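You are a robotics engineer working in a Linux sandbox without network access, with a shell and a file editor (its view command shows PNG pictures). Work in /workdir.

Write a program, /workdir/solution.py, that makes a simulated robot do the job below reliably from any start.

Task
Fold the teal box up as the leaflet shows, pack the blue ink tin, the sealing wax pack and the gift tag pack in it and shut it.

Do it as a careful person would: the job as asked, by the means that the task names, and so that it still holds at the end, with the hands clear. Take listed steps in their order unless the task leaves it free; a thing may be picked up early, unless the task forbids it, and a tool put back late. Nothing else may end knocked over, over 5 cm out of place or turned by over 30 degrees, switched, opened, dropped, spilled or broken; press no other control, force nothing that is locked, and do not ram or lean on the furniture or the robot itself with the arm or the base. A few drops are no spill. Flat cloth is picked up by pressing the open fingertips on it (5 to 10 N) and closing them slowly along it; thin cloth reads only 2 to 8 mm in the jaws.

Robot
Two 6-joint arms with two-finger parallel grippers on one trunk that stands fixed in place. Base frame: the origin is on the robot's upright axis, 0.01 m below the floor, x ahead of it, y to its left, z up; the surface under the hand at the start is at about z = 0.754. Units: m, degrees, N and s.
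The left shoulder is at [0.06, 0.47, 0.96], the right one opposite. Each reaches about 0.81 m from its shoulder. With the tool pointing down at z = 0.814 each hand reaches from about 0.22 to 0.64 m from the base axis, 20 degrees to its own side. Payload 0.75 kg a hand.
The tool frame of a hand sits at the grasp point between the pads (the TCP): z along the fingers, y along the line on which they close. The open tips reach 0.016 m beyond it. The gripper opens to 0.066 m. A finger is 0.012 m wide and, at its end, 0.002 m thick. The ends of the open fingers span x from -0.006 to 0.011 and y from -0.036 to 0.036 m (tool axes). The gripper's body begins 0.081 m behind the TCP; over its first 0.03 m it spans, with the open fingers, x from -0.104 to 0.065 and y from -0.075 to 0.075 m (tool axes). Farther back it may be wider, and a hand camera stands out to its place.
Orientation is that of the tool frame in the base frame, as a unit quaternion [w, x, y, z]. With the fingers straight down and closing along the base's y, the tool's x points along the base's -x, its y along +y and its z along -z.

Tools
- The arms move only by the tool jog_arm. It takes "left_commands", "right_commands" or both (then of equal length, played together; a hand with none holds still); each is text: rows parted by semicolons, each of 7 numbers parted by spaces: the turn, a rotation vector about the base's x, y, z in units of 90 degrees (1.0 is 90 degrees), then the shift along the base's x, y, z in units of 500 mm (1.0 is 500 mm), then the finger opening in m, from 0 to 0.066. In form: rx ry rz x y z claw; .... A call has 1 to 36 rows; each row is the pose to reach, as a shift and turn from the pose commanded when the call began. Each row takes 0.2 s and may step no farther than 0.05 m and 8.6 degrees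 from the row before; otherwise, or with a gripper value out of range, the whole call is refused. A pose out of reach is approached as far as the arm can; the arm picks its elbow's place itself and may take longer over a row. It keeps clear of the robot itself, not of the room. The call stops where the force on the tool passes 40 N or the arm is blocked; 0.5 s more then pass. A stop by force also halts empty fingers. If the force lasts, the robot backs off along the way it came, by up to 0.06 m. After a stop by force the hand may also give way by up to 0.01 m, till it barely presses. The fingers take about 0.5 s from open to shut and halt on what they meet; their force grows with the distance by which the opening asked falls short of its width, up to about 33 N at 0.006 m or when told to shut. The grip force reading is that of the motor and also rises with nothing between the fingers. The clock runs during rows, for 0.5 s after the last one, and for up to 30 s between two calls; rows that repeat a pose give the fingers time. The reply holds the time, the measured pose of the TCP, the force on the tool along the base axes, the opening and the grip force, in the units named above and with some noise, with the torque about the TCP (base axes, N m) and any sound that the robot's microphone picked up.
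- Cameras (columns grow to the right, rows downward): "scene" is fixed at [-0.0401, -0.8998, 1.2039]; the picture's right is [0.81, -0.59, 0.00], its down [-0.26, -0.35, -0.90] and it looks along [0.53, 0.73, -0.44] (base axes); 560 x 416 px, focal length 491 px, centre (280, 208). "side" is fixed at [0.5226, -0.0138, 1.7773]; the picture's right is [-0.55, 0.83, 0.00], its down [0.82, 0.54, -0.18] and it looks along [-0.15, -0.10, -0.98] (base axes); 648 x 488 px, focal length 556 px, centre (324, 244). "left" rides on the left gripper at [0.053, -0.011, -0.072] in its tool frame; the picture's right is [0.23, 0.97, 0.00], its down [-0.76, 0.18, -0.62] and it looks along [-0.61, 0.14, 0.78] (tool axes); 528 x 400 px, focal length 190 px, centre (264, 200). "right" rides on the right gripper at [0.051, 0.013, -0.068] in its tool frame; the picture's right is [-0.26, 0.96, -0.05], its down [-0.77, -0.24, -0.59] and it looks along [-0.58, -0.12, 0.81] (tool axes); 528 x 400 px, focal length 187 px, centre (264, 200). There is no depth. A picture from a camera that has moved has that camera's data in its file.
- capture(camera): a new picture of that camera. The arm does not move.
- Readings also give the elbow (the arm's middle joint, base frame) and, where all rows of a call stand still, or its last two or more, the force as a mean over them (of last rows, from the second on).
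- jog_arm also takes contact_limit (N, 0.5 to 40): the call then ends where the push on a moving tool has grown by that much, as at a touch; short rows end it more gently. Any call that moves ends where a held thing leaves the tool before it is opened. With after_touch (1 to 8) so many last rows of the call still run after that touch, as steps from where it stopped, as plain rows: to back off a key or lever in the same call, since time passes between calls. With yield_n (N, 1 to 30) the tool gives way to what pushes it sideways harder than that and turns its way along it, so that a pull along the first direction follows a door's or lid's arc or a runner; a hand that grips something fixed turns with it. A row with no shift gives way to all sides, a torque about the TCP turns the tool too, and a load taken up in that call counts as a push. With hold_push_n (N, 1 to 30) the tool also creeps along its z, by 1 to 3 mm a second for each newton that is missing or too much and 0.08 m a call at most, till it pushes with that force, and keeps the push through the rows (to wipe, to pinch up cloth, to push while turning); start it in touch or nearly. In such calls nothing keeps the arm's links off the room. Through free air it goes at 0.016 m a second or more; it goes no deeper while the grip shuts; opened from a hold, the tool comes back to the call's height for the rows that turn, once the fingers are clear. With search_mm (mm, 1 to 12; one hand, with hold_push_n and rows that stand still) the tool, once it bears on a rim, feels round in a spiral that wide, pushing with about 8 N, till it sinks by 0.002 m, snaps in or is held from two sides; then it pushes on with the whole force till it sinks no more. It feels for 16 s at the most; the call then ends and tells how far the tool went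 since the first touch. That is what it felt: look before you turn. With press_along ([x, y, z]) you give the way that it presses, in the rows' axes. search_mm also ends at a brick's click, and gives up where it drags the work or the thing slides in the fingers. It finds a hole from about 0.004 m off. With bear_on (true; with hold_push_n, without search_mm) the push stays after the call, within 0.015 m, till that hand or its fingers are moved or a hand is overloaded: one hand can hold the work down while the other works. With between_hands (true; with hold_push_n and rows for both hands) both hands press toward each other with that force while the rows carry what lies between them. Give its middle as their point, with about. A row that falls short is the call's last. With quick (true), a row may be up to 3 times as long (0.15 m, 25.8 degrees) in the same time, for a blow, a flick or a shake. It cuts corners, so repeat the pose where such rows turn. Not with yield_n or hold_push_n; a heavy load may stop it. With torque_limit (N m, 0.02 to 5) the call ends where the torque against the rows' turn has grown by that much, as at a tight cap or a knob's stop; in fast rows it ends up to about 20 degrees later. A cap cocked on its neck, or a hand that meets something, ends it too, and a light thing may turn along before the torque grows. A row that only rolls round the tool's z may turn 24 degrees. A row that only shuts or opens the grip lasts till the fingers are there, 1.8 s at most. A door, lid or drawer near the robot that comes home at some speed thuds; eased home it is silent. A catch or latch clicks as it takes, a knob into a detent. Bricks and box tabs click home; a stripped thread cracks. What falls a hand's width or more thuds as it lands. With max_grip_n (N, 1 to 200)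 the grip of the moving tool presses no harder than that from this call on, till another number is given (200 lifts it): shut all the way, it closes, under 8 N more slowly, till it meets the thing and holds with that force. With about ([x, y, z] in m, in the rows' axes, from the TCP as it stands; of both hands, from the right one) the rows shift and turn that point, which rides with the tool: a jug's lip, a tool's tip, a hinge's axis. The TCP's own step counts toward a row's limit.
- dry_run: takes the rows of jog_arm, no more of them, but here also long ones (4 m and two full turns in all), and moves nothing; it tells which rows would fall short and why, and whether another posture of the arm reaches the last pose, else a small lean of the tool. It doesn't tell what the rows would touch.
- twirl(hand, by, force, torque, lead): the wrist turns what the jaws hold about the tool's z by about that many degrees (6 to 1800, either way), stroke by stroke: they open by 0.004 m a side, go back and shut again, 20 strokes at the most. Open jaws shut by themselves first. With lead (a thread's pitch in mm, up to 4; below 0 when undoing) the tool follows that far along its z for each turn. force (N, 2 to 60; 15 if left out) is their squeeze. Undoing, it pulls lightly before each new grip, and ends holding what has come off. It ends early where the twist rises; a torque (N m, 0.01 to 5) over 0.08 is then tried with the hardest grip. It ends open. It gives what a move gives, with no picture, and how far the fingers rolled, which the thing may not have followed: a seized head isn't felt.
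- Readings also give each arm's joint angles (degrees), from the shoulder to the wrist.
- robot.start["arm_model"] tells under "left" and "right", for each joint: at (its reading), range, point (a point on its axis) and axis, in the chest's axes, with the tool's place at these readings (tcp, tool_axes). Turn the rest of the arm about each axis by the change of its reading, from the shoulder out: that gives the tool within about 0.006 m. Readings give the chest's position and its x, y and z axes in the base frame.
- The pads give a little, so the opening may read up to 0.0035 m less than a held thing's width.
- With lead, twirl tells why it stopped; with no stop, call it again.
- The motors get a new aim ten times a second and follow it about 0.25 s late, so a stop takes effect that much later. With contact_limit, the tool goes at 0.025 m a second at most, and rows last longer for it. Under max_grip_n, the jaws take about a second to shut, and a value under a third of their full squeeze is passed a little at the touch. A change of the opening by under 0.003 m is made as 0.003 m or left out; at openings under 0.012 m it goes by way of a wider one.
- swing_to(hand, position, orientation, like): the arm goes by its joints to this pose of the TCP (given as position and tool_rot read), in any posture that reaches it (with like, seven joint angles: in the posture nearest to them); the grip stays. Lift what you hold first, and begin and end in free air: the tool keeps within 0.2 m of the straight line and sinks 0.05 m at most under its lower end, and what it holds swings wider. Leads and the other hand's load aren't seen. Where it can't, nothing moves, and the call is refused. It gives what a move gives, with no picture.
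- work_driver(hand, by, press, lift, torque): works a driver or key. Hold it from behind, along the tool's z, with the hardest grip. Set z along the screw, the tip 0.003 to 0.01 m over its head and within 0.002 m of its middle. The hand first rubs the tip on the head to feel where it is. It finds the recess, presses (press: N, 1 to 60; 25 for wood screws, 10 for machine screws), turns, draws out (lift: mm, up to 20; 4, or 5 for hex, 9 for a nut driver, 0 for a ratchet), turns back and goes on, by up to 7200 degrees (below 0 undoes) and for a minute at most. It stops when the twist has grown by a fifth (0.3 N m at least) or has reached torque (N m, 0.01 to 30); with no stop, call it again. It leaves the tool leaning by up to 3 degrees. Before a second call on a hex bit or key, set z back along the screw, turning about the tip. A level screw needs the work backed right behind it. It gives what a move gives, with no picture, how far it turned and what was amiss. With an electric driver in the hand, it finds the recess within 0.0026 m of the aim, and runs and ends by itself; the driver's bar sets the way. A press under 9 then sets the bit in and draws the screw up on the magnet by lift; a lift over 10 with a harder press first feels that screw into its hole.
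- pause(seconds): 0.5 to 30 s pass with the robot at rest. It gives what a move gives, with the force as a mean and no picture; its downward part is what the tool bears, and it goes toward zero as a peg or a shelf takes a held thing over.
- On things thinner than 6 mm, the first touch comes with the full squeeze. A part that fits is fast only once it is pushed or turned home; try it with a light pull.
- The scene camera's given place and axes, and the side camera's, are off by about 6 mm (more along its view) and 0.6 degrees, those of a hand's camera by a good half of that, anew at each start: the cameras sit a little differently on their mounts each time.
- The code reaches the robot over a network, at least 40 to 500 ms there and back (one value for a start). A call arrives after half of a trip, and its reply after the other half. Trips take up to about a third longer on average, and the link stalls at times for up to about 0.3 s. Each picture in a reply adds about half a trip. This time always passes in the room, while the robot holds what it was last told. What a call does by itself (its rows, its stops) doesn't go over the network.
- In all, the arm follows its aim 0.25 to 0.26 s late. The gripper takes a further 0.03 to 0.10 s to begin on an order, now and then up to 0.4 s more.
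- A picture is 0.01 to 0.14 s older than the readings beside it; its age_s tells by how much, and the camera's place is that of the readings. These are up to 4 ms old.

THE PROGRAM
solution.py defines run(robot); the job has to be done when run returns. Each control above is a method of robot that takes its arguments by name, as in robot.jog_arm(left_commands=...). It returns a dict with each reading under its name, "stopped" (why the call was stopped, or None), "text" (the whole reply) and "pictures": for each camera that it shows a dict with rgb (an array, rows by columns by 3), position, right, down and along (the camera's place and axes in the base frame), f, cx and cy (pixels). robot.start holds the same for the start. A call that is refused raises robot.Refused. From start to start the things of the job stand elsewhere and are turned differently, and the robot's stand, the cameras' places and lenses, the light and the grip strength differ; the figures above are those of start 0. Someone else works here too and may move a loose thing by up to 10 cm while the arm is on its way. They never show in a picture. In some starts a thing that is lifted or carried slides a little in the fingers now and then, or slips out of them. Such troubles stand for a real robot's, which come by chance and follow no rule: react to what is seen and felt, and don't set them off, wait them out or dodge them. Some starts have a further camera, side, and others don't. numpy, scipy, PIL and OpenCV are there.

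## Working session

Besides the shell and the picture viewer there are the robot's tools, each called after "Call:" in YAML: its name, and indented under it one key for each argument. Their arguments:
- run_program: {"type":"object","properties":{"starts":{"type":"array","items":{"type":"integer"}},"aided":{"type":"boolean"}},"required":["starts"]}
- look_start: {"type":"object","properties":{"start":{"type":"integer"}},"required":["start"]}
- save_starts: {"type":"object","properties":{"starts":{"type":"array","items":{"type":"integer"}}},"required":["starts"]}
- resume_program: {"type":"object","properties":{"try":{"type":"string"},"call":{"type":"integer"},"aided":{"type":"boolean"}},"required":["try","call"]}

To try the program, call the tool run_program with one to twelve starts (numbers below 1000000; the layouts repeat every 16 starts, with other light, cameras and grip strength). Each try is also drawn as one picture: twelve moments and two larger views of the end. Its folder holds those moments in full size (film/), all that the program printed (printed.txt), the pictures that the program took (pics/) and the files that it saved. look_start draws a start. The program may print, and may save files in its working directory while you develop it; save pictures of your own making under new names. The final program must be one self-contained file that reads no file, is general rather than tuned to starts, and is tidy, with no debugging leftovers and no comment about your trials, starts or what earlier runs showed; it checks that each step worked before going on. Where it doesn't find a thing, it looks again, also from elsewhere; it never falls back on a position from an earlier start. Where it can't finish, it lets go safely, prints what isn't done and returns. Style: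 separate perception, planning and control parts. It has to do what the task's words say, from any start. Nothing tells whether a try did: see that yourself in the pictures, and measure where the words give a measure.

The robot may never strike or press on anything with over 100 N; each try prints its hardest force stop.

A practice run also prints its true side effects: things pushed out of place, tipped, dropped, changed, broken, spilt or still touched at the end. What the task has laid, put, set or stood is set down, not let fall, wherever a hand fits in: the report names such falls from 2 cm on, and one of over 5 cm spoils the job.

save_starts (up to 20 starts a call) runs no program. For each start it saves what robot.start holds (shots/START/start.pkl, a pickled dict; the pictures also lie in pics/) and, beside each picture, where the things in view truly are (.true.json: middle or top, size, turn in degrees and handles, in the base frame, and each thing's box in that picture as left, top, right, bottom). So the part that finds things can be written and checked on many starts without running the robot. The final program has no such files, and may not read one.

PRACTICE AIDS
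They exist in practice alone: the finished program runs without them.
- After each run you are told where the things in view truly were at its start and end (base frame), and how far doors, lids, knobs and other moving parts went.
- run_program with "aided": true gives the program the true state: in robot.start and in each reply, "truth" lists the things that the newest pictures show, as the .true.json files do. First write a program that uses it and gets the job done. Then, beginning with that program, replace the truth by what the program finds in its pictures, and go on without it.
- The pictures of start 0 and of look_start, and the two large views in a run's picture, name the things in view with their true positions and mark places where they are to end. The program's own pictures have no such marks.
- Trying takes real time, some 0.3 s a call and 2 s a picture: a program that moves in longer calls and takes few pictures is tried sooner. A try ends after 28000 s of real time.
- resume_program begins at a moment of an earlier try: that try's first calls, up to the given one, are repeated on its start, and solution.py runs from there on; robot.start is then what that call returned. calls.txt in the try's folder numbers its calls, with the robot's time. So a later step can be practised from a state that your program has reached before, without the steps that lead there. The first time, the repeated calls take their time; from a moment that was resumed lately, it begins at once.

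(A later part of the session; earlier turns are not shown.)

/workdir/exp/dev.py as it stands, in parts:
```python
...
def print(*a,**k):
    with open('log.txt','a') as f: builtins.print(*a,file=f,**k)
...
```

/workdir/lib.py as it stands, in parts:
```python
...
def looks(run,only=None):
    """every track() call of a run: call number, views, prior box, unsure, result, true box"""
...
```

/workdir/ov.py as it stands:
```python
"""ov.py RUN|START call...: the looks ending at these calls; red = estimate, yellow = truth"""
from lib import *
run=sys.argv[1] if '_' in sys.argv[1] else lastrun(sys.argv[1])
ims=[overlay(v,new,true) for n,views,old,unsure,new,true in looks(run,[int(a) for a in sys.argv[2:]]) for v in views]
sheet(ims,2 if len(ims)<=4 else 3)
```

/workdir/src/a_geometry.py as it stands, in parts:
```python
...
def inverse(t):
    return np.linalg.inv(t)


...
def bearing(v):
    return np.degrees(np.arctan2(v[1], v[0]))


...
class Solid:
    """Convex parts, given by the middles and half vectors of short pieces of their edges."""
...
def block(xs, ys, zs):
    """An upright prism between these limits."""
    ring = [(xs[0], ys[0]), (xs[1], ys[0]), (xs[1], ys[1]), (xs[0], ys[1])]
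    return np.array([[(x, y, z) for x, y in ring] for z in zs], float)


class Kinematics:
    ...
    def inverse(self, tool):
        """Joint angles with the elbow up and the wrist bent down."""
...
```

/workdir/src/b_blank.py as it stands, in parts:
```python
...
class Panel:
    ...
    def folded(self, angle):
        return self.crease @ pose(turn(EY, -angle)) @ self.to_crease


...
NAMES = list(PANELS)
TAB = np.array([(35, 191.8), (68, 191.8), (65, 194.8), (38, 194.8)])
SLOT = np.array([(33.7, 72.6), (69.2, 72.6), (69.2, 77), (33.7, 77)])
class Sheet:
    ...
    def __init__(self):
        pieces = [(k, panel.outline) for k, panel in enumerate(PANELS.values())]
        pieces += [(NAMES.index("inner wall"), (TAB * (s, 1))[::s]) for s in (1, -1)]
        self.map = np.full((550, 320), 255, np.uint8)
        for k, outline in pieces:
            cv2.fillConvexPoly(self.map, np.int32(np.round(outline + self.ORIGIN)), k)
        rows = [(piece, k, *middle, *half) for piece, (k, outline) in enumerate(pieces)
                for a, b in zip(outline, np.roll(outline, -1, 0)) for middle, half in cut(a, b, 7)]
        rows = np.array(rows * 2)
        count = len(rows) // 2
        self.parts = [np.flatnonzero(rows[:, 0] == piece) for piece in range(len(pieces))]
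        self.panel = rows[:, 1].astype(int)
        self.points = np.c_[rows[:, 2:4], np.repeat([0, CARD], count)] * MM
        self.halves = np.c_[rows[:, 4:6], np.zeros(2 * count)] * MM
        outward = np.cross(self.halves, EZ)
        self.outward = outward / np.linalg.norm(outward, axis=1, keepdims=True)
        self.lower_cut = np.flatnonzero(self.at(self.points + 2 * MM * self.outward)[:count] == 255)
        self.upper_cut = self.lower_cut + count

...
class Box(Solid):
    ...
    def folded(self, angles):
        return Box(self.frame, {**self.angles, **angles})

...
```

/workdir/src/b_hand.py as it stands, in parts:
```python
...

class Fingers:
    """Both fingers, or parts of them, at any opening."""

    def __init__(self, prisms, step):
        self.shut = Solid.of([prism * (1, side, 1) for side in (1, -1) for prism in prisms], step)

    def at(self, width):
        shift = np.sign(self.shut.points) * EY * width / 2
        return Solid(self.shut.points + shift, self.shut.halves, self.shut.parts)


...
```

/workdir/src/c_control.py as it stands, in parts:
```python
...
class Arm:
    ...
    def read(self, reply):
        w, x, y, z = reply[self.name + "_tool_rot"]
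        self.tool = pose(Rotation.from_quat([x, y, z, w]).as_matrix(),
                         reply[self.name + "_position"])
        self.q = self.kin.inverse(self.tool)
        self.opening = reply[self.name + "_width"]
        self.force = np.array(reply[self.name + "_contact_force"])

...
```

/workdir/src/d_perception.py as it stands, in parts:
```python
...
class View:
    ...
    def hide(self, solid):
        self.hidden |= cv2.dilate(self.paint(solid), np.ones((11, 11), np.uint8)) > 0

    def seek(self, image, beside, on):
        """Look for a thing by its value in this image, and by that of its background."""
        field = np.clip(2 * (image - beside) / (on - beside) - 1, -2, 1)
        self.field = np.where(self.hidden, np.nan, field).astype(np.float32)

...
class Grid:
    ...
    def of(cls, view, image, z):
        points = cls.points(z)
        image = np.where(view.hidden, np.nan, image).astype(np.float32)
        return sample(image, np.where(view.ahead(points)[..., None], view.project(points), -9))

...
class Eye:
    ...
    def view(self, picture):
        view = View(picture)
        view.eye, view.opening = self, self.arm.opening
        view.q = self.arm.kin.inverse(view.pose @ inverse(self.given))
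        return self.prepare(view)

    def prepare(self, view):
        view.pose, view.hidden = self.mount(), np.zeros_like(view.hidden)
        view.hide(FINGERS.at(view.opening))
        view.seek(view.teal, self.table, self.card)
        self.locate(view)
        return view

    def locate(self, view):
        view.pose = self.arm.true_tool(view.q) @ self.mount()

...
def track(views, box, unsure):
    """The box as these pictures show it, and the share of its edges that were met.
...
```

View /workdir/tmp/m.png

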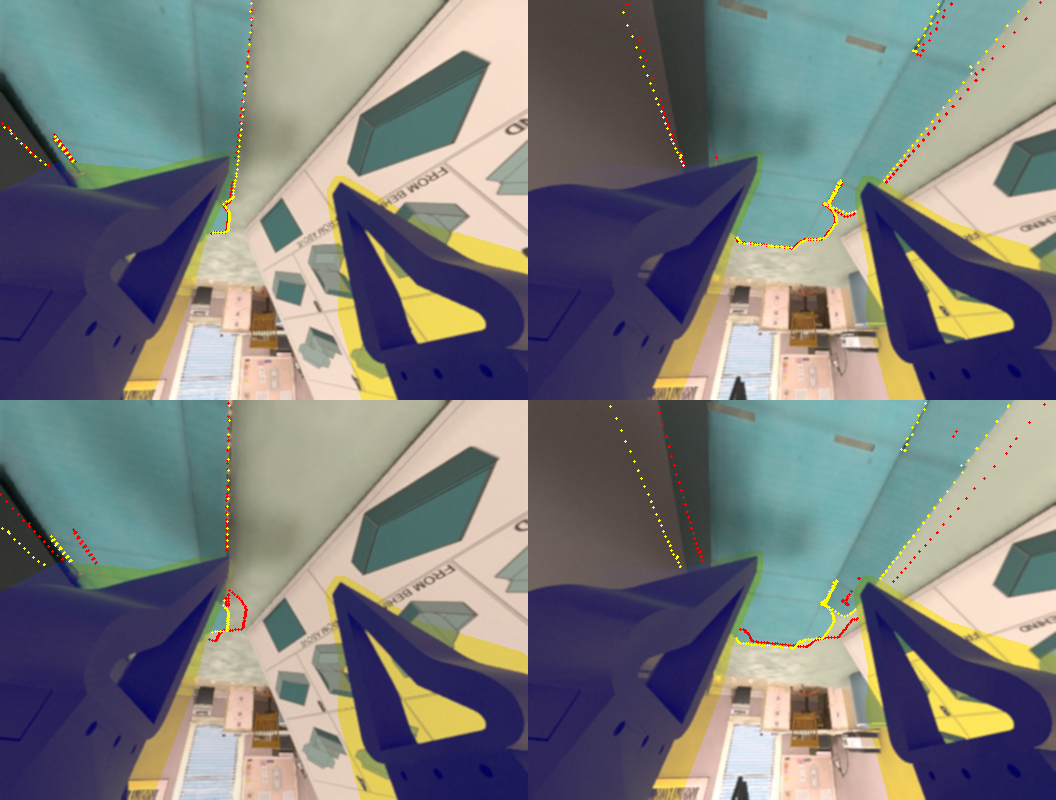

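```bash
cd /workdir && python3 - <<'E'
p='src/b_blank.py'; s=open(p).read()
s=s.replace('''        pieces += [(NAMES.index("inner wall"), (TAB * (s, 1))[::s]) for s in (1, -1)]
''','''        pieces += [(NAMES.index(name), (outline * (s, 1))[::s])
                   for name, outline in (("inner wall", TAB), ("floor", SLOT)) for s in (1, -1)]
''')
open(p,'w').write(s)
p='src/b_hand.py'; s=open(p).read()
s=s.replace('''

class Fingers:''','''
SHELF = Solid.of([block((-0.1, 0.165), (-0.7, 0.7), (0.765, 0.822))], 0.02)     # of the trunk


class Fingers:''',1).replace("0.02)\n\nSHELF","0.02)\nSHELF")
open(p,'w').write(s)
p='src/d_perception.py'; s=open(p).read()
s=s.replace('''        view.seek(view.teal, self.table, self.card)
        self.locate(view)
''','''        self.locate(view)
        view.hide(SHELF)
        view.seek(view.teal, self.table, self.card)
''')
open(p,'w').write(s)
E
cat > retrack.py <<'E'
"""retrack.py RUN...: redo every look with the present code; print those that are off"""
from lib import *
E=[]
for run in sys.argv[1:]:
  for n,views,old,unsure,new,true in looks(run):
    old=old.folded({k:a for k,a in true.angles.items() if k not in unsure and abs(old.angles[k]-a)>12})
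    b,met=track(views,old,unsure); e=inverse(true.frame)@b.frame
    E.append((run,n,met,*(e[:2,3]*1000),bearing(e[:2,0]),max([b.angles[k]-true.angles[k] for k in unsure] or [0],key=abs),list(unsure)))
  m=np.median([e[3:5] for e in E if e[0]==run],0); R=[e for e in E if e[0]==run]
  print(run,'n',len(R),'bias',m,'met',np.percentile([e[2] for e in R],[0,25,50]))
  for e in R:
    if np.hypot(*(e[3:5]-m))>2.5 or abs(e[6])>4 or e[2]<.45: print('   %d met %.2f err %.0f %.0f %.1f ang %.0f'%e[1:7],e[7])
E
./py retrack.py 050_start{13,7,10,2}; ./py ov.py 13 70 78
```

```text
050_start13 n 5 bias [-0.59 -0.31] met [0.2  0.25 0.75]
   82 met 0.20 err 23 -0 -0.5 ang 46 ['far side']
   100 met 0.25 err 23 3 -6.2 ang 46 ['far side']
050_start7 n 16 bias [-0.52  2.38] met [0.66 0.74 0.8 ]
050_start10 n 21 bias [-3.27 -0.3 ] met [0.73 0.8  0.85]
050_start2 n 17 bias [-1.66 -4.27] met [0.62 0.76 0.79]
   173 met 0.62 err -4 -5 -1.1 ang 4 ['near side']
```

View /workdir/tmp/m.png

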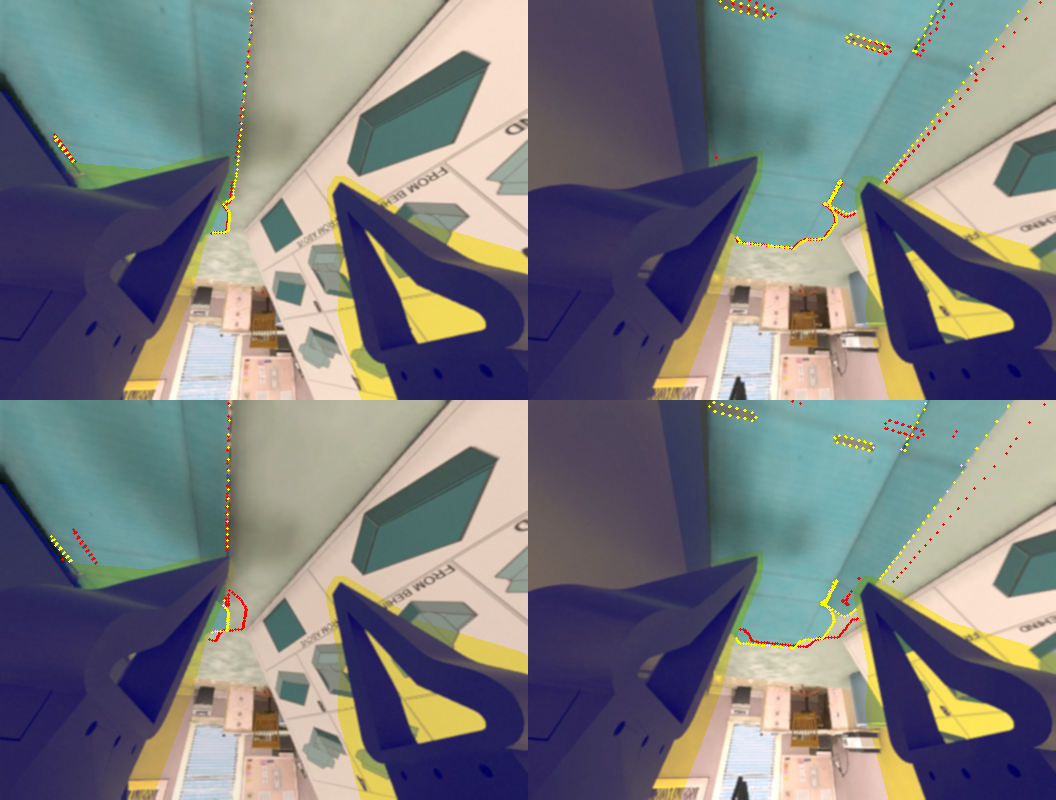

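```bash
cd /workdir && ls && wc -l src/*.py && cat src/a_geometry.py src/b_blank.py src/b_hand.py
```

```text
__pycache__
exp
last
lib.py
mk
mont.py
old
ov.py
pics
py
retrack.py
runs
shots
show.py
solution.py
src
start0
tmp
  173 src/a_geometry.py
  166 src/b_blank.py
   49 src/b_hand.py
  221 src/c_control.py
  401 src/d_perception.py
  171 src/e_plan.py
  310 src/f_strokes.py
  211 src/h_job.py
 1702 total
import re
from contextlib import suppress
from functools import partial
from itertools import product

import cv2
import numpy as np
from scipy.spatial.distance import cdist
from scipy.spatial.transform import Rotation

# ======================================================================================
# Geometry and kinematics
# ======================================================================================

MM = 0.001
EX, EY, EZ = np.eye(3)


def vec(*values):
    return np.array(values, float)


def unit(v):
    return np.asarray(v, float) / np.linalg.norm(v)


def rot(rotvec):
    """Rotation matrix of a rotation vector (radians)."""
    return cv2.Rodrigues(np.asarray(rotvec, float))[0]


def rotvec(matrix):
    return Rotation.from_matrix(matrix).as_rotvec()


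def turn(axis, degrees):
    """Rotation about a unit axis. Like most helpers here, it also takes stacks of values."""
    x, y, z = axis
    k = np.array([[0, -z, y], [z, 0, -x], [-y, x, 0]])
    angle = np.radians(degrees)[..., None, None]
    return np.eye(3) + np.sin(angle) * k + (1 - np.cos(angle)) * (k @ k)


def pose(rotation=None, position=None):
    """A 4 x 4 rigid transform."""
    t = np.zeros((np.shape(rotation)[:-2] or np.shape(position)[:-1]) + (4, 4)) + np.eye(4)
    if rotation is not None:
        t[..., :3, :3] = rotation
    if position is not None:
        t[..., :3, 3] = position
    return t


def shift(offset):
    return pose(None, offset)


def inverse(t):
    return np.linalg.inv(t)


def apply(t, points):
    """Points taken through a transform, or through each of a stack of them."""
    offset = t[..., :3, 3] if np.ndim(points) == 1 else t[..., None, :3, 3]
    return points @ t[..., :3, :3].swapaxes(-1, -2) + offset


def between(a, b, s):
    """The pose at the fraction s of the way from a to b."""
    r = rot(s * rotvec(b[:3, :3] @ a[:3, :3].T)) @ a[:3, :3]
    return pose(r, a[:3, 3] + s * (b[:3, 3] - a[:3, 3]))


def gap(a, b):
    """Distance (m) and angle (degrees) between two poses."""
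    return (np.linalg.norm(a[:3, 3] - b[:3, 3]),
            np.degrees(np.linalg.norm(rotvec(b[:3, :3] @ a[:3, :3].T))))


def level_pose(x, y, z, yaw):
    return pose(turn(EZ, yaw), np.stack(np.broadcast_arrays(x, y, z), -1))


def polar(radius, degrees):
    return radius * vec(np.cos(np.radians(degrees)), np.sin(np.radians(degrees)))


def bearing(v):
    return np.degrees(np.arctan2(v[1], v[0]))


def cut(a, b, step):
    """A line in pieces of at most that length, each as (middle, half of its vector)."""
    count = int(np.linalg.norm(b - a) / step) + 1
    return [(a + (b - a) * (k + 0.5) / count, (b - a) / (2 * count)) for k in range(count)]


class Solid:
    """Convex parts, given by the middles and half vectors of short pieces of their edges."""

    def __init__(self, points, halves, parts):
        self.points, self.halves, self.parts = points, halves, parts

    @staticmethod
    def of(prisms, step):
        """Each prism is a pair of rings of corners."""
        pieces, parts = [], []
        for low, high in prisms:
            edges = [*zip(low, high), *zip(low, np.roll(low, 1, 0)),
                     *zip(high, np.roll(high, 1, 0))]
            new = [piece for a, b in edges for piece in cut(a, b, step)]
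            new += [(corner, np.zeros(3)) for corner in (*low, *high)]
            parts.append(len(pieces) + np.arange(len(new)))
            pieces += new
        return Solid(*np.array(pieces).transpose(1, 0, 2), parts)

    def placed(self, t):
        return Solid(apply(t, self.points), self.halves @ t[:3, :3].T, self.parts)

    def blemishes(self, eye):
        return np.zeros((0, 4, 3))


def block(xs, ys, zs):
    """An upright prism between these limits."""
    ring = [(xs[0], ys[0]), (xs[1], ys[0]), (xs[1], ys[1]), (xs[0], ys[1])]
    return np.array([[(x, y, z) for x, y in ring] for z in zs], float)


class Kinematics:
    """One arm: waist, shoulder, elbow, forearm roll, wrist pitch, wrist roll (degrees)."""

    UPPER = vec(0.05955, 0, 0.3)
    FOREARM = 0.3
    HAND = 0.1997
    TOOL_AXES = np.array([[0, 0, 1.0], [0, 1, 0], [-1, 0, 0]])
    JOINTS = [0, 1, 3, 4, 5, 6]

    def __init__(self, model):
        self.shoulder = np.array(model["point"][1]) + vec(0, 0, 0.96)
        self.low, self.high = np.array(model["range"])[self.JOINTS].T

    def chain(self, q):
        """Tool pose, and a point on and the direction of each joint's axis."""
        q = np.moveaxis(q, -1, 0)
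        waist = turn(EZ, q[0])
        elbow = self.shoulder + waist @ turn(EY, q[1]) @ self.UPPER
        fore = waist @ turn(EY, q[1] + q[2] - 90) @ turn(EX, q[3])
        wrist = elbow + fore @ EX * self.FOREARM
        hand = fore @ turn(EY, q[4]) @ turn(EX, q[5])
        shoulder = np.zeros_like(elbow) + self.shoulder
        return (pose(hand @ self.TOOL_AXES, wrist + hand @ EX * self.HAND),
                np.stack([shoulder, shoulder, elbow, wrist, wrist, wrist], -2),
                np.stack([waist @ EZ, waist @ EY, waist @ EY, fore @ EX, fore @ EY, hand @ EX], -2))

    def forward(self, q):
        return self.chain(q)[0]

    def inverse(self, tool):
        """Joint angles with the elbow up and the wrist bent down."""
        hand = tool[..., :3, :3] @ self.TOOL_AXES.T
        x, y, z = np.moveaxis(tool[..., :3, 3] - hand @ EX * self.HAND - self.shoulder, -1, 0)
        upper, lean = np.linalg.norm(self.UPPER), np.arctan2(self.UPPER[0], self.UPPER[2])
        far = np.clip(np.sqrt(x * x + y * y + z * z), 0.05, upper + self.FOREARM - 1e-4)
        bend = np.arccos((far ** 2 - upper ** 2 - self.FOREARM ** 2) / (2 * upper * self.FOREARM))
        rise = np.arctan2(self.FOREARM * np.sin(bend), upper + self.FOREARM * np.cos(bend))
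        q = np.degrees([np.arctan2(y, x), np.arctan2(np.hypot(x, y), z) - rise - lean, bend + lean])
        m = turn(EY, 90 - q[1] - q[2]) @ turn(EZ, -q[0]) @ hand
        wrist = np.degrees([np.arctan2(m[..., 1, 0], -m[..., 2, 0]),
                            np.arccos(np.clip(m[..., 0, 0], -1, 1)),
                            np.arctan2(m[..., 0, 1], m[..., 0, 2])])
        return np.stack([*q, *wrist], -1)


# ======================================================================================
# The box blank (millimetres). The box frame stands on the table under the floor's middle;
# its y points to the front wall, its x to the far side wall.
# ======================================================================================

CARD = 3.0


class Panel:
    """A rigid piece of the blank: its flat outline and the crease that it hangs on."""

    def __init__(self, parent, crease, heading, depth, outline):
        self.parent, self.depth = parent, depth
        self.outline = np.array(outline, float)
        # x runs from the crease into the flat panel, y along the crease
        self.crease = pose(turn(EZ, heading), vec(*crease, CARD / 2) * MM)
        self.to_crease = inverse(self.crease)

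    def folded(self, angle):
        return self.crease @ pose(turn(EY, -angle)) @ self.to_crease


def both_halves(half):
    return half + [(-x, y) for x, y in half[::-1]]


def make_panels():
    panels = {
        "floor": Panel(None, (0, 0), 0, 0, both_halves([(94, -81.6), (94, 81.6)])),
        "front wall": Panel("floor", (0, 81.6), 90, 52.9, both_halves([(94, 81.6), (94, 134.5)])),
        "wall top": Panel("front wall", (0, 134.5), 90, 6.8,
                          both_halves([(91, 134.5), (91, 141.3)])),
        "inner wall": Panel("wall top", (0, 141.3), 90, 50.5,
                            both_halves([(90.8, 141.3), (87.5, 191.8)])),
        "back wall": Panel("floor", (0, -81.6), -90, 53.6,
                           both_halves([(93.5, -135.2), (93.5, -81.6)])),
        "lid": Panel("back wall", (0, -135.2), -90, 153,
                     both_halves([(89.3, -288.2), (89.3, -135.2)])),
        "lid flap": Panel("lid", (0, -288.2), -90, 43.8, both_halves([(73, -332), (83, -288.2)])),
    }
    ear = np.array([(96.8, 78.3), (145, 78.3), (144, 120), (135, 137.9), (96.8, 137.9)])
    wall = np.array([(94, -78.3), (146.5, -78.3), (146.5, 78.3), (94, 78.3)])
    wing = np.array([(89.3, -280), (133.5, -263), (133.5, -190), (129, -179), (120, -164),
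                     (107, -149), (94, -140.5), (89.3, -139)])
    for side, s in (("far", 1), ("near", -1)):
        heading = 90 - 90 * s
        panels[side + " side"] = Panel("floor", (94 * s, 0), heading, 52.5, (wall * (s, 1))[::s])
        panels[side + " wing"] = Panel("lid", (89.3 * s, -222), heading, 44.2, (wing * (s, 1))[::s])
        for end, e in (("front", 1), ("back", -1)):
            panels[f"{side} {end} ear"] = Panel(side + " side", (121 * s, 78.3 * e), 90 * e, 59.6,
                                                (ear * (s, e))[::s * e])
    return panels


PANELS = make_panels()
NAMES = list(PANELS)
TAB = np.array([(35, 191.8), (68, 191.8), (65, 194.8), (38, 194.8)])
SLOT = np.array([(33.7, 72.6), (69.2, 72.6), (69.2, 77), (33.7, 77)])


class Sheet:
    """The flat blank as points along its edges, and as a map of the panels (1 px = 1 mm)."""

    ORIGIN = vec(160, 340)

    def __init__(self):
        pieces = [(k, panel.outline) for k, panel in enumerate(PANELS.values())]
        pieces += [(NAMES.index(name), (outline * (s, 1))[::s])
                   for name, outline in (("inner wall", TAB), ("floor", SLOT)) for s in (1, -1)]
        self.map = np.full((550, 320), 255, np.uint8)
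        for k, outline in pieces:
            cv2.fillConvexPoly(self.map, np.int32(np.round(outline + self.ORIGIN)), k)
        rows = [(piece, k, *middle, *half) for piece, (k, outline) in enumerate(pieces)
                for a, b in zip(outline, np.roll(outline, -1, 0)) for middle, half in cut(a, b, 7)]
        rows = np.array(rows * 2)
        count = len(rows) // 2
        self.parts = [np.flatnonzero(rows[:, 0] == piece) for piece in range(len(pieces))]
        self.panel = rows[:, 1].astype(int)
        self.points = np.c_[rows[:, 2:4], np.repeat([0, CARD], count)] * MM
        self.halves = np.c_[rows[:, 4:6], np.zeros(2 * count)] * MM
        outward = np.cross(self.halves, EZ)
        self.outward = outward / np.linalg.norm(outward, axis=1, keepdims=True)
        self.lower_cut = np.flatnonzero(self.at(self.points + 2 * MM * self.outward)[:count] == 255)
        self.upper_cut = self.lower_cut + count

    def at(self, points):
        """Which panel lies at these flat coordinates (m)."""
        cell = np.clip(np.round(points[..., :2] / MM + self.ORIGIN), 0, (319, 549)).astype(int)
        return self.map[cell[..., 1], cell[..., 0]]


SHEET = Sheet()


class Box(Solid):
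    """Where the blank is, and how far each crease is folded (degrees)."""

    def __init__(self, frame, angles=None):
        self.frame = frame
        self.angles = {**dict.fromkeys(NAMES[1:], 0.0), **(angles or {})}
        self.place = {"floor": frame}     # takes a panel's flat coordinates to the base frame
        for name, angle in self.angles.items():
            self.place[name] = self.place[PANELS[name].parent] @ PANELS[name].folded(angle)
        self.places = np.array(list(self.place.values()))
        super().__init__(self.turned(SHEET.points) + self.places[SHEET.panel, :3, 3],
                         self.turned(SHEET.halves), SHEET.parts)

    def turned(self, vectors):
        return np.einsum("nij,nj->ni", self.places[SHEET.panel, :3, :3], vectors)

    def folded(self, angles):
        return Box(self.frame, {**self.angles, **angles})

    def moved(self, frame):
        return Box(frame, self.angles)

    def crease(self, name):
        """The frame of a panel's crease, fixed to the panel's parent."""
        return self.place[PANELS[name].parent] @ PANELS[name].crease

    def hides(self, points, eye):
        """Whether card lies between each of these points and the eye."""
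        local = (np.vstack([points, eye]) - self.places[:, None, :3, 3]) @ self.places[:, :3, :3]
        start, ray = local[:, :-1], local[:, -1:] - local[:, :-1]
        way = (CARD / 2 * MM - start[..., 2]) / (ray[..., 2] + 1e-9)
        met = SHEET.at(start + way[..., None] * ray) == np.arange(len(NAMES))[:, None]
        return (met & (way > 0.02) & (way < 1)).any(0)

    def blemishes(self, eye):
        """The cut edges and slots in sight from there, as quadrangles: they are not teal."""
        low, high = self.points[SHEET.lower_cut], self.points[SHEET.upper_cut]
        half = self.halves[SHEET.lower_cut]
        facing = (self.turned(SHEET.outward)[SHEET.lower_cut] * (eye - low)).sum(1) > 0
        quads = np.stack([low - half, low + half, high + half, high - half], 1)[facing]
        slots = [apply(self.frame, np.c_[SLOT * (s, 1), [CARD] * 4] * MM) for s in (1, -1)]
        quads = np.vstack([quads, slots])
        return quads[~self.hides(quads.mean(1), eye)]


class Kind:
    """A thing to pack: its usual size, the hue of its edges, and where in the box it goes."""

    def __init__(self, size, tint, slot):
        self.size, self.tint = vec(*size) * MM, vec(*tint)
        self.slot = level_pose(slot[0] * MM, slot[1] * MM, CARD * MM, slot[2])


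PACKS = {"blue ink tin": Kind((70, 48, 18), (0, -1.6, 1.6), (-38, -30, 90)),
         "sealing wax pack": Kind((98, 30, 18), (1, -1, 0), (0, 31, 0)),
         "gift tag pack": Kind((80, 45, 18), (0, 1, -1), (38, -31, 90))}


class Pack(Solid):
    """One of the things to pack. Its frame lies in its bottom, with x along its length."""

    def __init__(self, name, frame, size):
        self.name, self.frame, self.size = name, frame, size
        super().__init__(apply(frame, BRICK.points * size), (BRICK.halves * size) @ frame[:3, :3].T,
                         BRICK.parts)

    def moved(self, frame):
        return Pack(self.name, frame, self.size)


BRICK = Solid.of([block((-0.5, 0.5), (-0.5, 0.5), (0, 1))], 0.08)


# ======================================================================================
# The shape of a hand, in the tool frame
# ======================================================================================

OPEN = 0.066
TIP = shift(vec(3.6, 0, 16) * MM)     # the middle between the fingertips
FINGER_END = np.array([[(-1.3, 0.1, 16), (8.7, 0.2, 16), (8.4, 2, 16), (-1.3, 2, 16)],
                       [(-15.4, 4, -24), (19.5, 3.3, -24), (16.6, 19.3, -24), (-15, 19, -24)]]) * MM
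FINGER_MIDDLE = np.array([FINGER_END[1], block((-28, 28), (4, 24), (-40, -40))[0] * MM])
FINGER_ROOT = block((-28, 28), (4, 24), (-72, -40)) * MM
HAND_BODY = Solid.of([block(*limits) * MM for limits in (
    ((-18, 18), (-73, 73), (-98, -72)),        # rail
    ((18, 62), (-24, 24), (-100, -68)),        # camera
    ((-110, -38), (-25, 25), (-140, -95)),     # bracket
    ((-38, 38), (-38, 38), (-235, -95)))], 0.02)
SHELF = Solid.of([block((-0.1, 0.165), (-0.7, 0.7), (0.765, 0.822))], 0.02)     # of the trunk


class Fingers:
    """Both fingers, or parts of them, at any opening."""

    def __init__(self, prisms, step):
        self.shut = Solid.of([prism * (1, side, 1) for side in (1, -1) for prism in prisms], step)

    def at(self, width):
        shift = np.sign(self.shut.points) * EY * width / 2
        return Solid(self.shut.points + shift, self.shut.halves, self.shut.parts)


FINGERS = Fingers([FINGER_END, FINGER_MIDDLE, FINGER_ROOT], 0.015)
FINGER_ENDS = Fingers([FINGER_END], 0.002)


class HandPoints:
    """Points on the edges of a whole hand, or only on its corners."""

    def __init__(self, corners_only):
        solids = HAND_BODY, FINGERS.shut
        keep = ~np.vstack([solid.halves for solid in solids]).any(1) | (not corners_only)
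        self.shut = np.vstack([solid.points for solid in solids])[keep] - TIP[:3, 3]
        self.spread = np.vstack([0 * HAND_BODY.points, np.sign(FINGERS.shut.points) * EY / 2])[keep]

    def at(self, mark):
        return apply(mark.tip, self.shut + np.asarray(mark.width)[..., None, None] * self.spread)


HAND_CORNERS, HAND_EDGES = HandPoints(True), HandPoints(False)
```

```bash
cd /workdir && cat src/c_control.py src/e_plan.py
```

```text
# ======================================================================================
# Control
# ======================================================================================

FAST, BRISK, WORK, SLOW = (0.04, 8), (0.012, 7), (0.008, 4), (0.004, 2.5)     # m, degrees a row


class Unfinished(Exception):
    """A step of the job could not be done."""


class Stopped(Exception):
    """A move was cut short; the hand now rests where it had got to."""


class Mark:
    """A waypoint: pose of the fingertips, opening, and the force that they bear down with."""

    def __init__(self, tip, width=OPEN, press=0.0):
        self.tip, self.width, self.press = tip, width, press

    def toward(self, other, s):
        return Mark(between(self.tip, other.tip, s), self.width + s * (other.width - self.width),
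                    self.press + s * (other.press - self.press))

    def moved(self, t):
        return Mark(t @ self.tip, self.width, self.press)

    def raised(self, height):
        return Mark(shift(height * EZ) @ self.tip, self.width)

    def opened(self, width):
        return Mark(self.tip, width, self.press)

    def pressed(self, press):
        return Mark(self.tip, self.width, press)


class Move:
    """A line of a script: one hand passes these waypoints, then holds still for some seconds.

    grip limits the squeeze. With gauge, the force at its end corrects the presses that follow.
    """

    def __init__(self, arm, *marks, speed=WORK, hold=0, grip=200, gauge=False):
        self.arm, self.marks, self.speed, self.hold = arm, marks, speed, hold
        self.grip, self.gauge = grip, gauge


class Travel(Move):
    """A move by any way through free air; with no waypoint, to the hand's parking place."""


class Arm:
    """What is known of one arm: its calibration, its readings and its last command.

    All poses that come in or go out are true poses of the fingertips' middle.
    """

    SAG = vec(0, 0, 0.85, 0, 0, 0)                           # degrees per metre of lever
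    STIFFNESS = np.radians([175, 245, 250, 60, 100, 20])     # N m per degree

    def __init__(self, name, start):
        self.name = name
        self.kin = Kinematics(start["arm_model"][name])
        self.side = np.sign(self.kin.shoulder[1])
        self.calibration = np.zeros(11)    # joint offsets, shift and tilt of the base
        self.sense = np.zeros(6)           # which way each joint last moved, -1 to 1
        self.press_gain = 1.0
        self.read(start)
        self.command = self.tool
        self.goal, self.goal_q = Mark(self.tip), self.q

    def read(self, reply):
        w, x, y, z = reply[self.name + "_tool_rot"]
        self.tool = pose(Rotation.from_quat([x, y, z, w]).as_matrix(),
                         reply[self.name + "_position"])
        self.q = self.kin.inverse(self.tool)
        self.opening = reply[self.name + "_width"]
        self.force = np.array(reply[self.name + "_contact_force"])

    def levers(self, q, point=vec(0, 0, -0.1)):
        """The lever about each joint of a weight at that point of the hand."""
        tool, points, axes = self.kin.chain(q)
        arm = apply(tool, point)[..., None, :] - points
        return axes[..., 1] * arm[..., 0] - axes[..., 0] * arm[..., 1]

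    def base(self):
        r = rot(np.append(self.calibration[9:11], 0))
        return pose(r, self.kin.shoulder - r @ self.kin.shoulder + self.calibration[6:9])

    def true_tool(self, q):
        return self.base() @ self.kin.forward(q + self.calibration[:6] + self.SAG * self.levers(q))

    def ideal_tool(self, tip):
        return inverse(self.base()) @ tip @ inverse(TIP)

    def joints_for(self, tip):
        """The motor angles that put the fingertips there."""
        q = self.kin.inverse(self.ideal_tool(tip))
        return q - self.calibration[:6] - self.SAG * self.levers(q)

    @property
    def tip(self):
        return self.true_tool(self.q) @ TIP

    def lag(self, q):
        """Where the soft joints rest against their aim: (mean, half width of the dead band)."""
        g = self.levers(q)
        shoulder, elbow = 4.95 * g[1] - 2.05 * g[2] - g[4], 2.0 * g[2] - 0.5 * g[4]
        return (vec(0, 0.05 + 0.61 * shoulder, elbow, 5 * g[3], 4 * g[4], 0),
                vec(0.28, 0.05 + 0.39 * shoulder, 0.15 + 0.65 * elbow, 0.15, 0.12, 0.35))

    def loaded_joints(self, mark):
        """The motor angles for a waypoint, with the joints wound up to give its force."""
        q = self.joints_for(mark.tip)
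        return q + self.press_gain * mark.press * self.levers(q, TIP[:3, 3]) / self.STIFFNESS

    def aim(self, mark):
        """The pose to command so that the fingertips come to rest at the waypoint."""
        q = self.loaded_joints(mark)
        self.sense = np.clip(self.sense + (q - self.goal_q) / 0.08, -1, 1)
        self.goal, self.goal_q = mark, q
        mean, friction = self.lag(q)
        return self.kin.forward(q - mean + self.sense * friction)


class Hands:
    """Moves the arms along paths of fingertip poses."""

    MAX_ROWS = 36

    def __init__(self, robot):
        self.robot = robot
        self.arms = self.left, self.right = Arm("left", robot.start), Arm("right", robot.start)
        self.clicks = 0

    def other(self, arm):
        return self.right if arm is self.left else self.left

    def take(self, reply):
        for arm in self.arms:
            arm.read(reply)
        self.clicks += sum(line.count("click") for line in re.findall("heard:.*", reply["text"]))
        return reply

    def run(self, move):
        self.follow(move.arm, move.marks, move.speed, move.grip)
        if move.gauge:
            move.arm.press_gain = np.clip(2 - move.arm.force[2] / move.marks[-1].press, 0.85, 1.2)
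        if move.hold:
            self.take(self.robot.pause(seconds=move.hold))

    def settle(self, arm):
        """Take the present pose as the aim, so that the hand no longer bears on anything."""
        arm.goal_q, arm.sense = arm.q, np.zeros(6)
        self.set_command(arm, arm.aim(Mark(arm.tip, arm.goal.width).raised(0.003)))

    def set_command(self, arm, command):
        """Go by the joints; afterwards the commanded pose is known exactly."""
        x, y, z, w = Rotation.from_matrix(command[:3, :3]).as_quat().tolist()
        try:
            self.take(self.robot.swing_to(hand=arm.name, position=command[:3, 3].tolist(),
                                          orientation=[w, x, y, z]))
            arm.command = command
        except self.robot.Refused:
            arm.command = arm.tool

    def follow(self, arm, marks, speed, grip=200):
        rows = self.rows(arm, marks, speed)
        while rows:
            rows = self.subdivided(arm.command, rows)
            batch = rows[:self.MAX_ROWS]
            text = "; ".join(self.written(arm.command, row) for row in batch)
            reply = self.take(self.robot.jog_arm(max_grip_n=grip, **{arm.name + "_commands": text}))
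            stop = re.search(r"stopped in row (\d+)", reply["text"])
            done = int(stop.group(1)) if stop else len(batch)
            last, rows = rows[done - 1], rows[done:]
            arm.command = last.tip
            if "out of reach" in reply["text"]:
                self.set_command(self.other(arm), self.other(arm).command)
            elif not reply["stopped"]:
                continue
            elif "left the tool" in reply["stopped"]:     # card that slid off a finger
                self.set_command(arm, last.tip)
                continue
            arm.goal = arm.goal.opened(last.width)
            self.settle(arm)
            raise Stopped(reply["stopped"] or "out of reach")

    @staticmethod
    def rows(arm, marks, speed):
        """The tool poses and openings to command."""
        rows = []
        for mark in marks:
            last = arm.goal
            distance, angle = gap(last.tip, mark.tip)
            distance = max(distance, abs(last.width - mark.width) / 1.5,
                           abs(last.press - mark.press) * MM)
            count = int(max(distance / speed[0], angle / speed[1])) + 1
            steps = [last.toward(mark, (k + 1) / count) for k in range(count)]
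            rows += [Mark(arm.aim(step), step.width) for step in steps]
        return rows

    @staticmethod
    def subdivided(command, rows):
        """The same rows, with more between those that step too far."""
        more = []
        for last, row in zip([Mark(command, rows[0].width)] + rows, rows):
            distance, angle = gap(last.tip, row.tip)
            count = int(max(distance / 0.049, angle / 8.5)) + 1
            more += [last.toward(row, (k + 1) / count) for k in range(count)]
        return more

    @staticmethod
    def written(command, row):
        turned = rotvec(row.tip[:3, :3] @ command[:3, :3].T) / (np.pi / 2)
        shifted = (row.tip[:3, 3] - command[:3, 3]) / 0.5
        return " ".join("%.6f" % v for v in (*turned, *shifted, np.clip(row.width, 0, OPEN)))


# ======================================================================================
# Planning: where the hands can go, and where the box has to be for that
# ======================================================================================

DOWN = np.diag([-1.0, 1, -1])      # fingers down, closing along y
REACH = 0.598                      # from the shoulder to the wrist
TRUNK = vec(0.182, 0.836)          # a hand stays ahead of this x or above this z
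AMPLE = 0.025                      # more leeway than this is no better


def wrist_offset(arm, tip):
    return apply(arm.ideal_tool(tip), -arm.kin.HAND * EZ) - arm.kin.shoulder


def leeway(arm, mark, room, low_things=True):
    """How far (m) a waypoint is from the arm's limits, the robot's trunk and the room's things."""
    q, points = arm.loaded_joints(mark), HAND_CORNERS.at(mark)
    told = HAND_CORNERS.at(Mark(arm.kin.forward(q) @ TIP, mark.width))
    clear = [(told[..., ::2] - TRUNK).max(-1),
             (points[..., ::2] - TRUNK).max(-1) + 0.015,
             np.linalg.norm((points - arm.kin.shoulder)[..., :2], axis=-1) - 0.12,
             room.clearance(points, low_things),
             np.where(points[..., 2] < room.z + 0.01, room.to_edge[Grid.cells(points)], 1)]
    return np.min([np.min(clear, (0, -1)),
                   REACH - np.linalg.norm(wrist_offset(arm, mark.tip), axis=-1),
                   0.004 * (np.minimum(q - arm.kin.low, arm.kin.high - q).min(-1) - 2)], 0)


class Plan:
    """One way to do a step: its script, and what speaks against it (as metres of leeway)."""

    def __init__(self, script, cost=0.0, limit=AMPLE):
        first = script[0]
        roll = first.arm.joints_for(first.marks[0].tip)[5] - first.arm.q[5]
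        self.script, self.arm, self.cost = script, first.arm, cost + 1e-5 * abs(roll)
        self.limit = min(limit, self.between_hands() - 0.012)

    def between_hands(self):
        least, near = 1.0, {}
        for move in self.script:
            near.pop(move.arm, None)
            for other, mark in product(near.values(), move.marks):
                least = min(least, cdist(HAND_EDGES.at(other), HAND_EDGES.at(mark)).min())
            if move.marks:
                near[move.arm] = move.marks[-1]
        return least

    def tightest(self, room, displacement):
        """The least leeway with the box displaced so, and the arm and waypoint that have it."""
        found = []
        for arm in {move.arm for move in self.script}:
            marks = [mark for move in self.script if move.arm is arm for mark in move.marks]
            values = leeway(arm, stacked(marks).moved(displacement), room)
            found.append((values.min(), arm, marks[values.argmin()]))
        return min(found, key=lambda entry: entry[0])


def stacked(marks):
    return Mark(np.array([mark.tip for mark in marks]), np.array([mark.width for mark in marks]),
                np.array([[mark.press] for mark in marks]))


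STAY = np.eye(4)[None], vec(AMPLE), vec(0)


def displacements(box, room):
    """Where the box could be slid to: the transforms, its leeway there, and their cost."""
    x, y, yaw = np.mgrid[0.25:0.5:0.005, -0.38:0.08:0.02, -20:31:5].reshape(3, -1)
    moves = level_pose(x, y, room.z, yaw) @ inverse(box.frame)
    outline = box.points[SHEET.lower_cut[::3]]
    points = apply(moves, outline)
    corners = apply(moves @ box.frame, np.c_[PANELS["floor"].outline, np.zeros(4)] * MM)
    halfway = room.clearance((points + outline) / 2).min(1) - min(0, room.clearance(outline).min())
    limit = np.min([2 * room.clearance(points).min(1) - 0.006,
                    np.where(halfway < 0, halfway, 1),
                    points[..., 0].min(1) - 0.15,
                    room.to_edge[Grid.cells(points)].min(1) + 0.06,
                    room.to_edge[Grid.cells(corners)].min(1) - 0.015], 0)
    cost = 0.008 + 0.03 * np.linalg.norm(points - outline, axis=-1).mean(1)
    return [np.concatenate([stay, new[limit > 0]]) for stay, new in zip(STAY, (moves, limit, cost))]


def choose(plans, room, options=STAY):
    """The best pair of a plan and a displacement of the box, and its leeway.

    Each pair has an upper bound on its leeway. The most promising one is checked in full; if it
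    falls short, its tightest waypoint lowers that plan's bounds for all displacements.
    """
    moves, limit, cost = options
    bound = np.minimum.outer([plan.limit for plan in plans], limit)
    cost = np.add.outer([plan.cost for plan in plans], cost)
    while True:
        worth = np.interp(bound, (-1, 0, 0.01, AMPLE), (-5, 0, 0.01, 0.016)) - cost
        p, m = np.unravel_index(worth.argmax(), worth.shape)
        least, arm, mark = plans[p].tightest(room, moves[m])
        if least > bound[p, m] - 1e-6:
            return plans[p], moves[m], bound[p, m]
        bound[p] = np.minimum(bound[p], leeway(arm, mark.moved(moves), room))
        bound[p, m] = least


def within_reach(arm, tip):
    """The pose, drawn toward the shoulder if it is too far."""
    wrist = wrist_offset(arm, tip)
    excess = np.hypot(*wrist[:2]) - np.sqrt(max((REACH - 0.002) ** 2 - wrist[2] ** 2, 0))
    return shift(-max(excess, 0) * unit(wrist * (1, 1, 0))) @ tip


def route(arm, goal, tops, load=np.zeros((0, 3))):
    """Waypoints to a goal: straight by the joints, but lifted over what stands in the way.

    load holds points of what the hand carries, in the frame of the fingertips.
    """
    first, last = arm.joints_for(arm.goal.tip), arm.joints_for(goal.tip)
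    count = int(np.max(np.abs(last - first) / (15, 15, 20, 30, 30, 30))) + 1
    tips = arm.true_tool(np.linspace(first, last, 6 * count + 1)) @ TIP
    points = np.concatenate([HAND_EDGES.at(Mark(tips)), apply(tips, load)], 1)
    lacks = (cv2.dilate(tops, disc(4))[Grid.cells(points)] + 0.01 - points[..., 2]).max(1)
    lifts = np.array([lacks[max(6 * k - 5, 0):6 * k + 6].max() for k in range(count + 1)])
    lifts = np.minimum(np.maximum.accumulate(lifts), np.maximum.accumulate(lifts[::-1])[::-1])
    marks = [Mark(within_reach(arm, shift(max(lift, 0) * EZ) @ tip), goal.width)
             for lift, tip in zip(lifts, tips[::6])]
    return [marks[0].opened(arm.goal.width)] * int(lifts[0] > 0) + marks[1:] + [goal]


def leaning(arm, target, lean):
    """The turn that leans a hand at this place toward its shoulder."""
    return turn(unit(np.cross(EZ, arm.kin.shoulder - target)), lean)


def gaze(axes, target, height):
    """The pose with these axes whose camera, that much higher, has the target in clear view."""
    ray = axes @ vec(-0.25, 0, 1)
    return pose(axes, target + ray * height / ray[2]) @ shift(vec(-0.052, 0, 0.07)) @ TIP


def survey_poses(arm, frame):
    """Views of the blank and its surroundings in very different postures of the arm."""
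    # target (mm in the box frame), roll, lean, lean to the side, height of the camera
    table = {"right": [(0, 0, 50, 0, 0, 300), (110, -80, 50, 15, -15, 300),
                       (70, -400, 10, 10, 0, 320), (0, -200, -50, 0, 0, 200),
                       (60, -240, -140, 0, 0, 180), (80, 40, -80, 0, 15, 180),
                       (-50, 60, 0, -15, 0, 180), (0, -20, 140, 35, 0, 200),
                       (-50, -230, 120, 0, 10, 180), (70, -110, 80, 25, -25, 190)],
             "left": [(0, 100, 70, 15, 0, 300), (120, 230, 50, 15, -15, 300),
                      (40, 380, 30, 5, 0, 340), (0, 150, -25, 0, 0, 240),
                      (0, 110, -25, 35, 0, 180), (-50, 130, -110, 10, 0, 190),
                      (40, 90, -110, 35, 10, 190), (0, 140, 150, 15, 0, 200),
                      (-40, 150, 65, 0, 15, 180), (50, 80, 65, 35, -15, 180)]}
    for x, y, roll, lean, sideways, height in table[arm.name]:
        target = apply(frame, vec(x, y, 0) * MM)
        axes = (turn(EZ, bearing(target - arm.kin.shoulder)) @ turn(EY, -lean)
                @ turn(EX, arm.side * sideways) @ turn(EZ, arm.side * roll) @ DOWN)
        tip = within_reach(arm, gaze(axes, target, height * MM))
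        tip[0, 3] = max(tip[0, 3], 0.25)
        yield Mark(tip)


def viewpoints(arms, room, frame, height, spread):
    """An arm, and two poses that show it a frame's origin from either side along its x."""
    target, best = frame[:3, 3], []
    for arm, lean, roll in product(arms, range(0, 41, 8), (90, -90, 55, -55, 125, -125)):
        axes = leaning(arm, target, lean) @ turn(EZ, bearing(frame[:3, 0]) + roll) @ DOWN
        tips = [gaze(axes, target + s * spread * frame[:3, 0], height) for s in (1, -1)]
        tips.sort(key=lambda tip: gap(tip, arm.goal.tip)[0])
        worth = (min(0.01, leeway(arm, Mark(np.array(tips)), room).min()) - 1e-4 * lean
                 - 1e-5 * abs(arm.joints_for(tips[0])[5] - arm.q[5]) - 0.001 * (abs(roll) != 90))
        best.append((worth, arm, [Mark(within_reach(arm, tip)) for tip in tips]))
    return max(best, key=lambda entry: entry[0])[1:]
```

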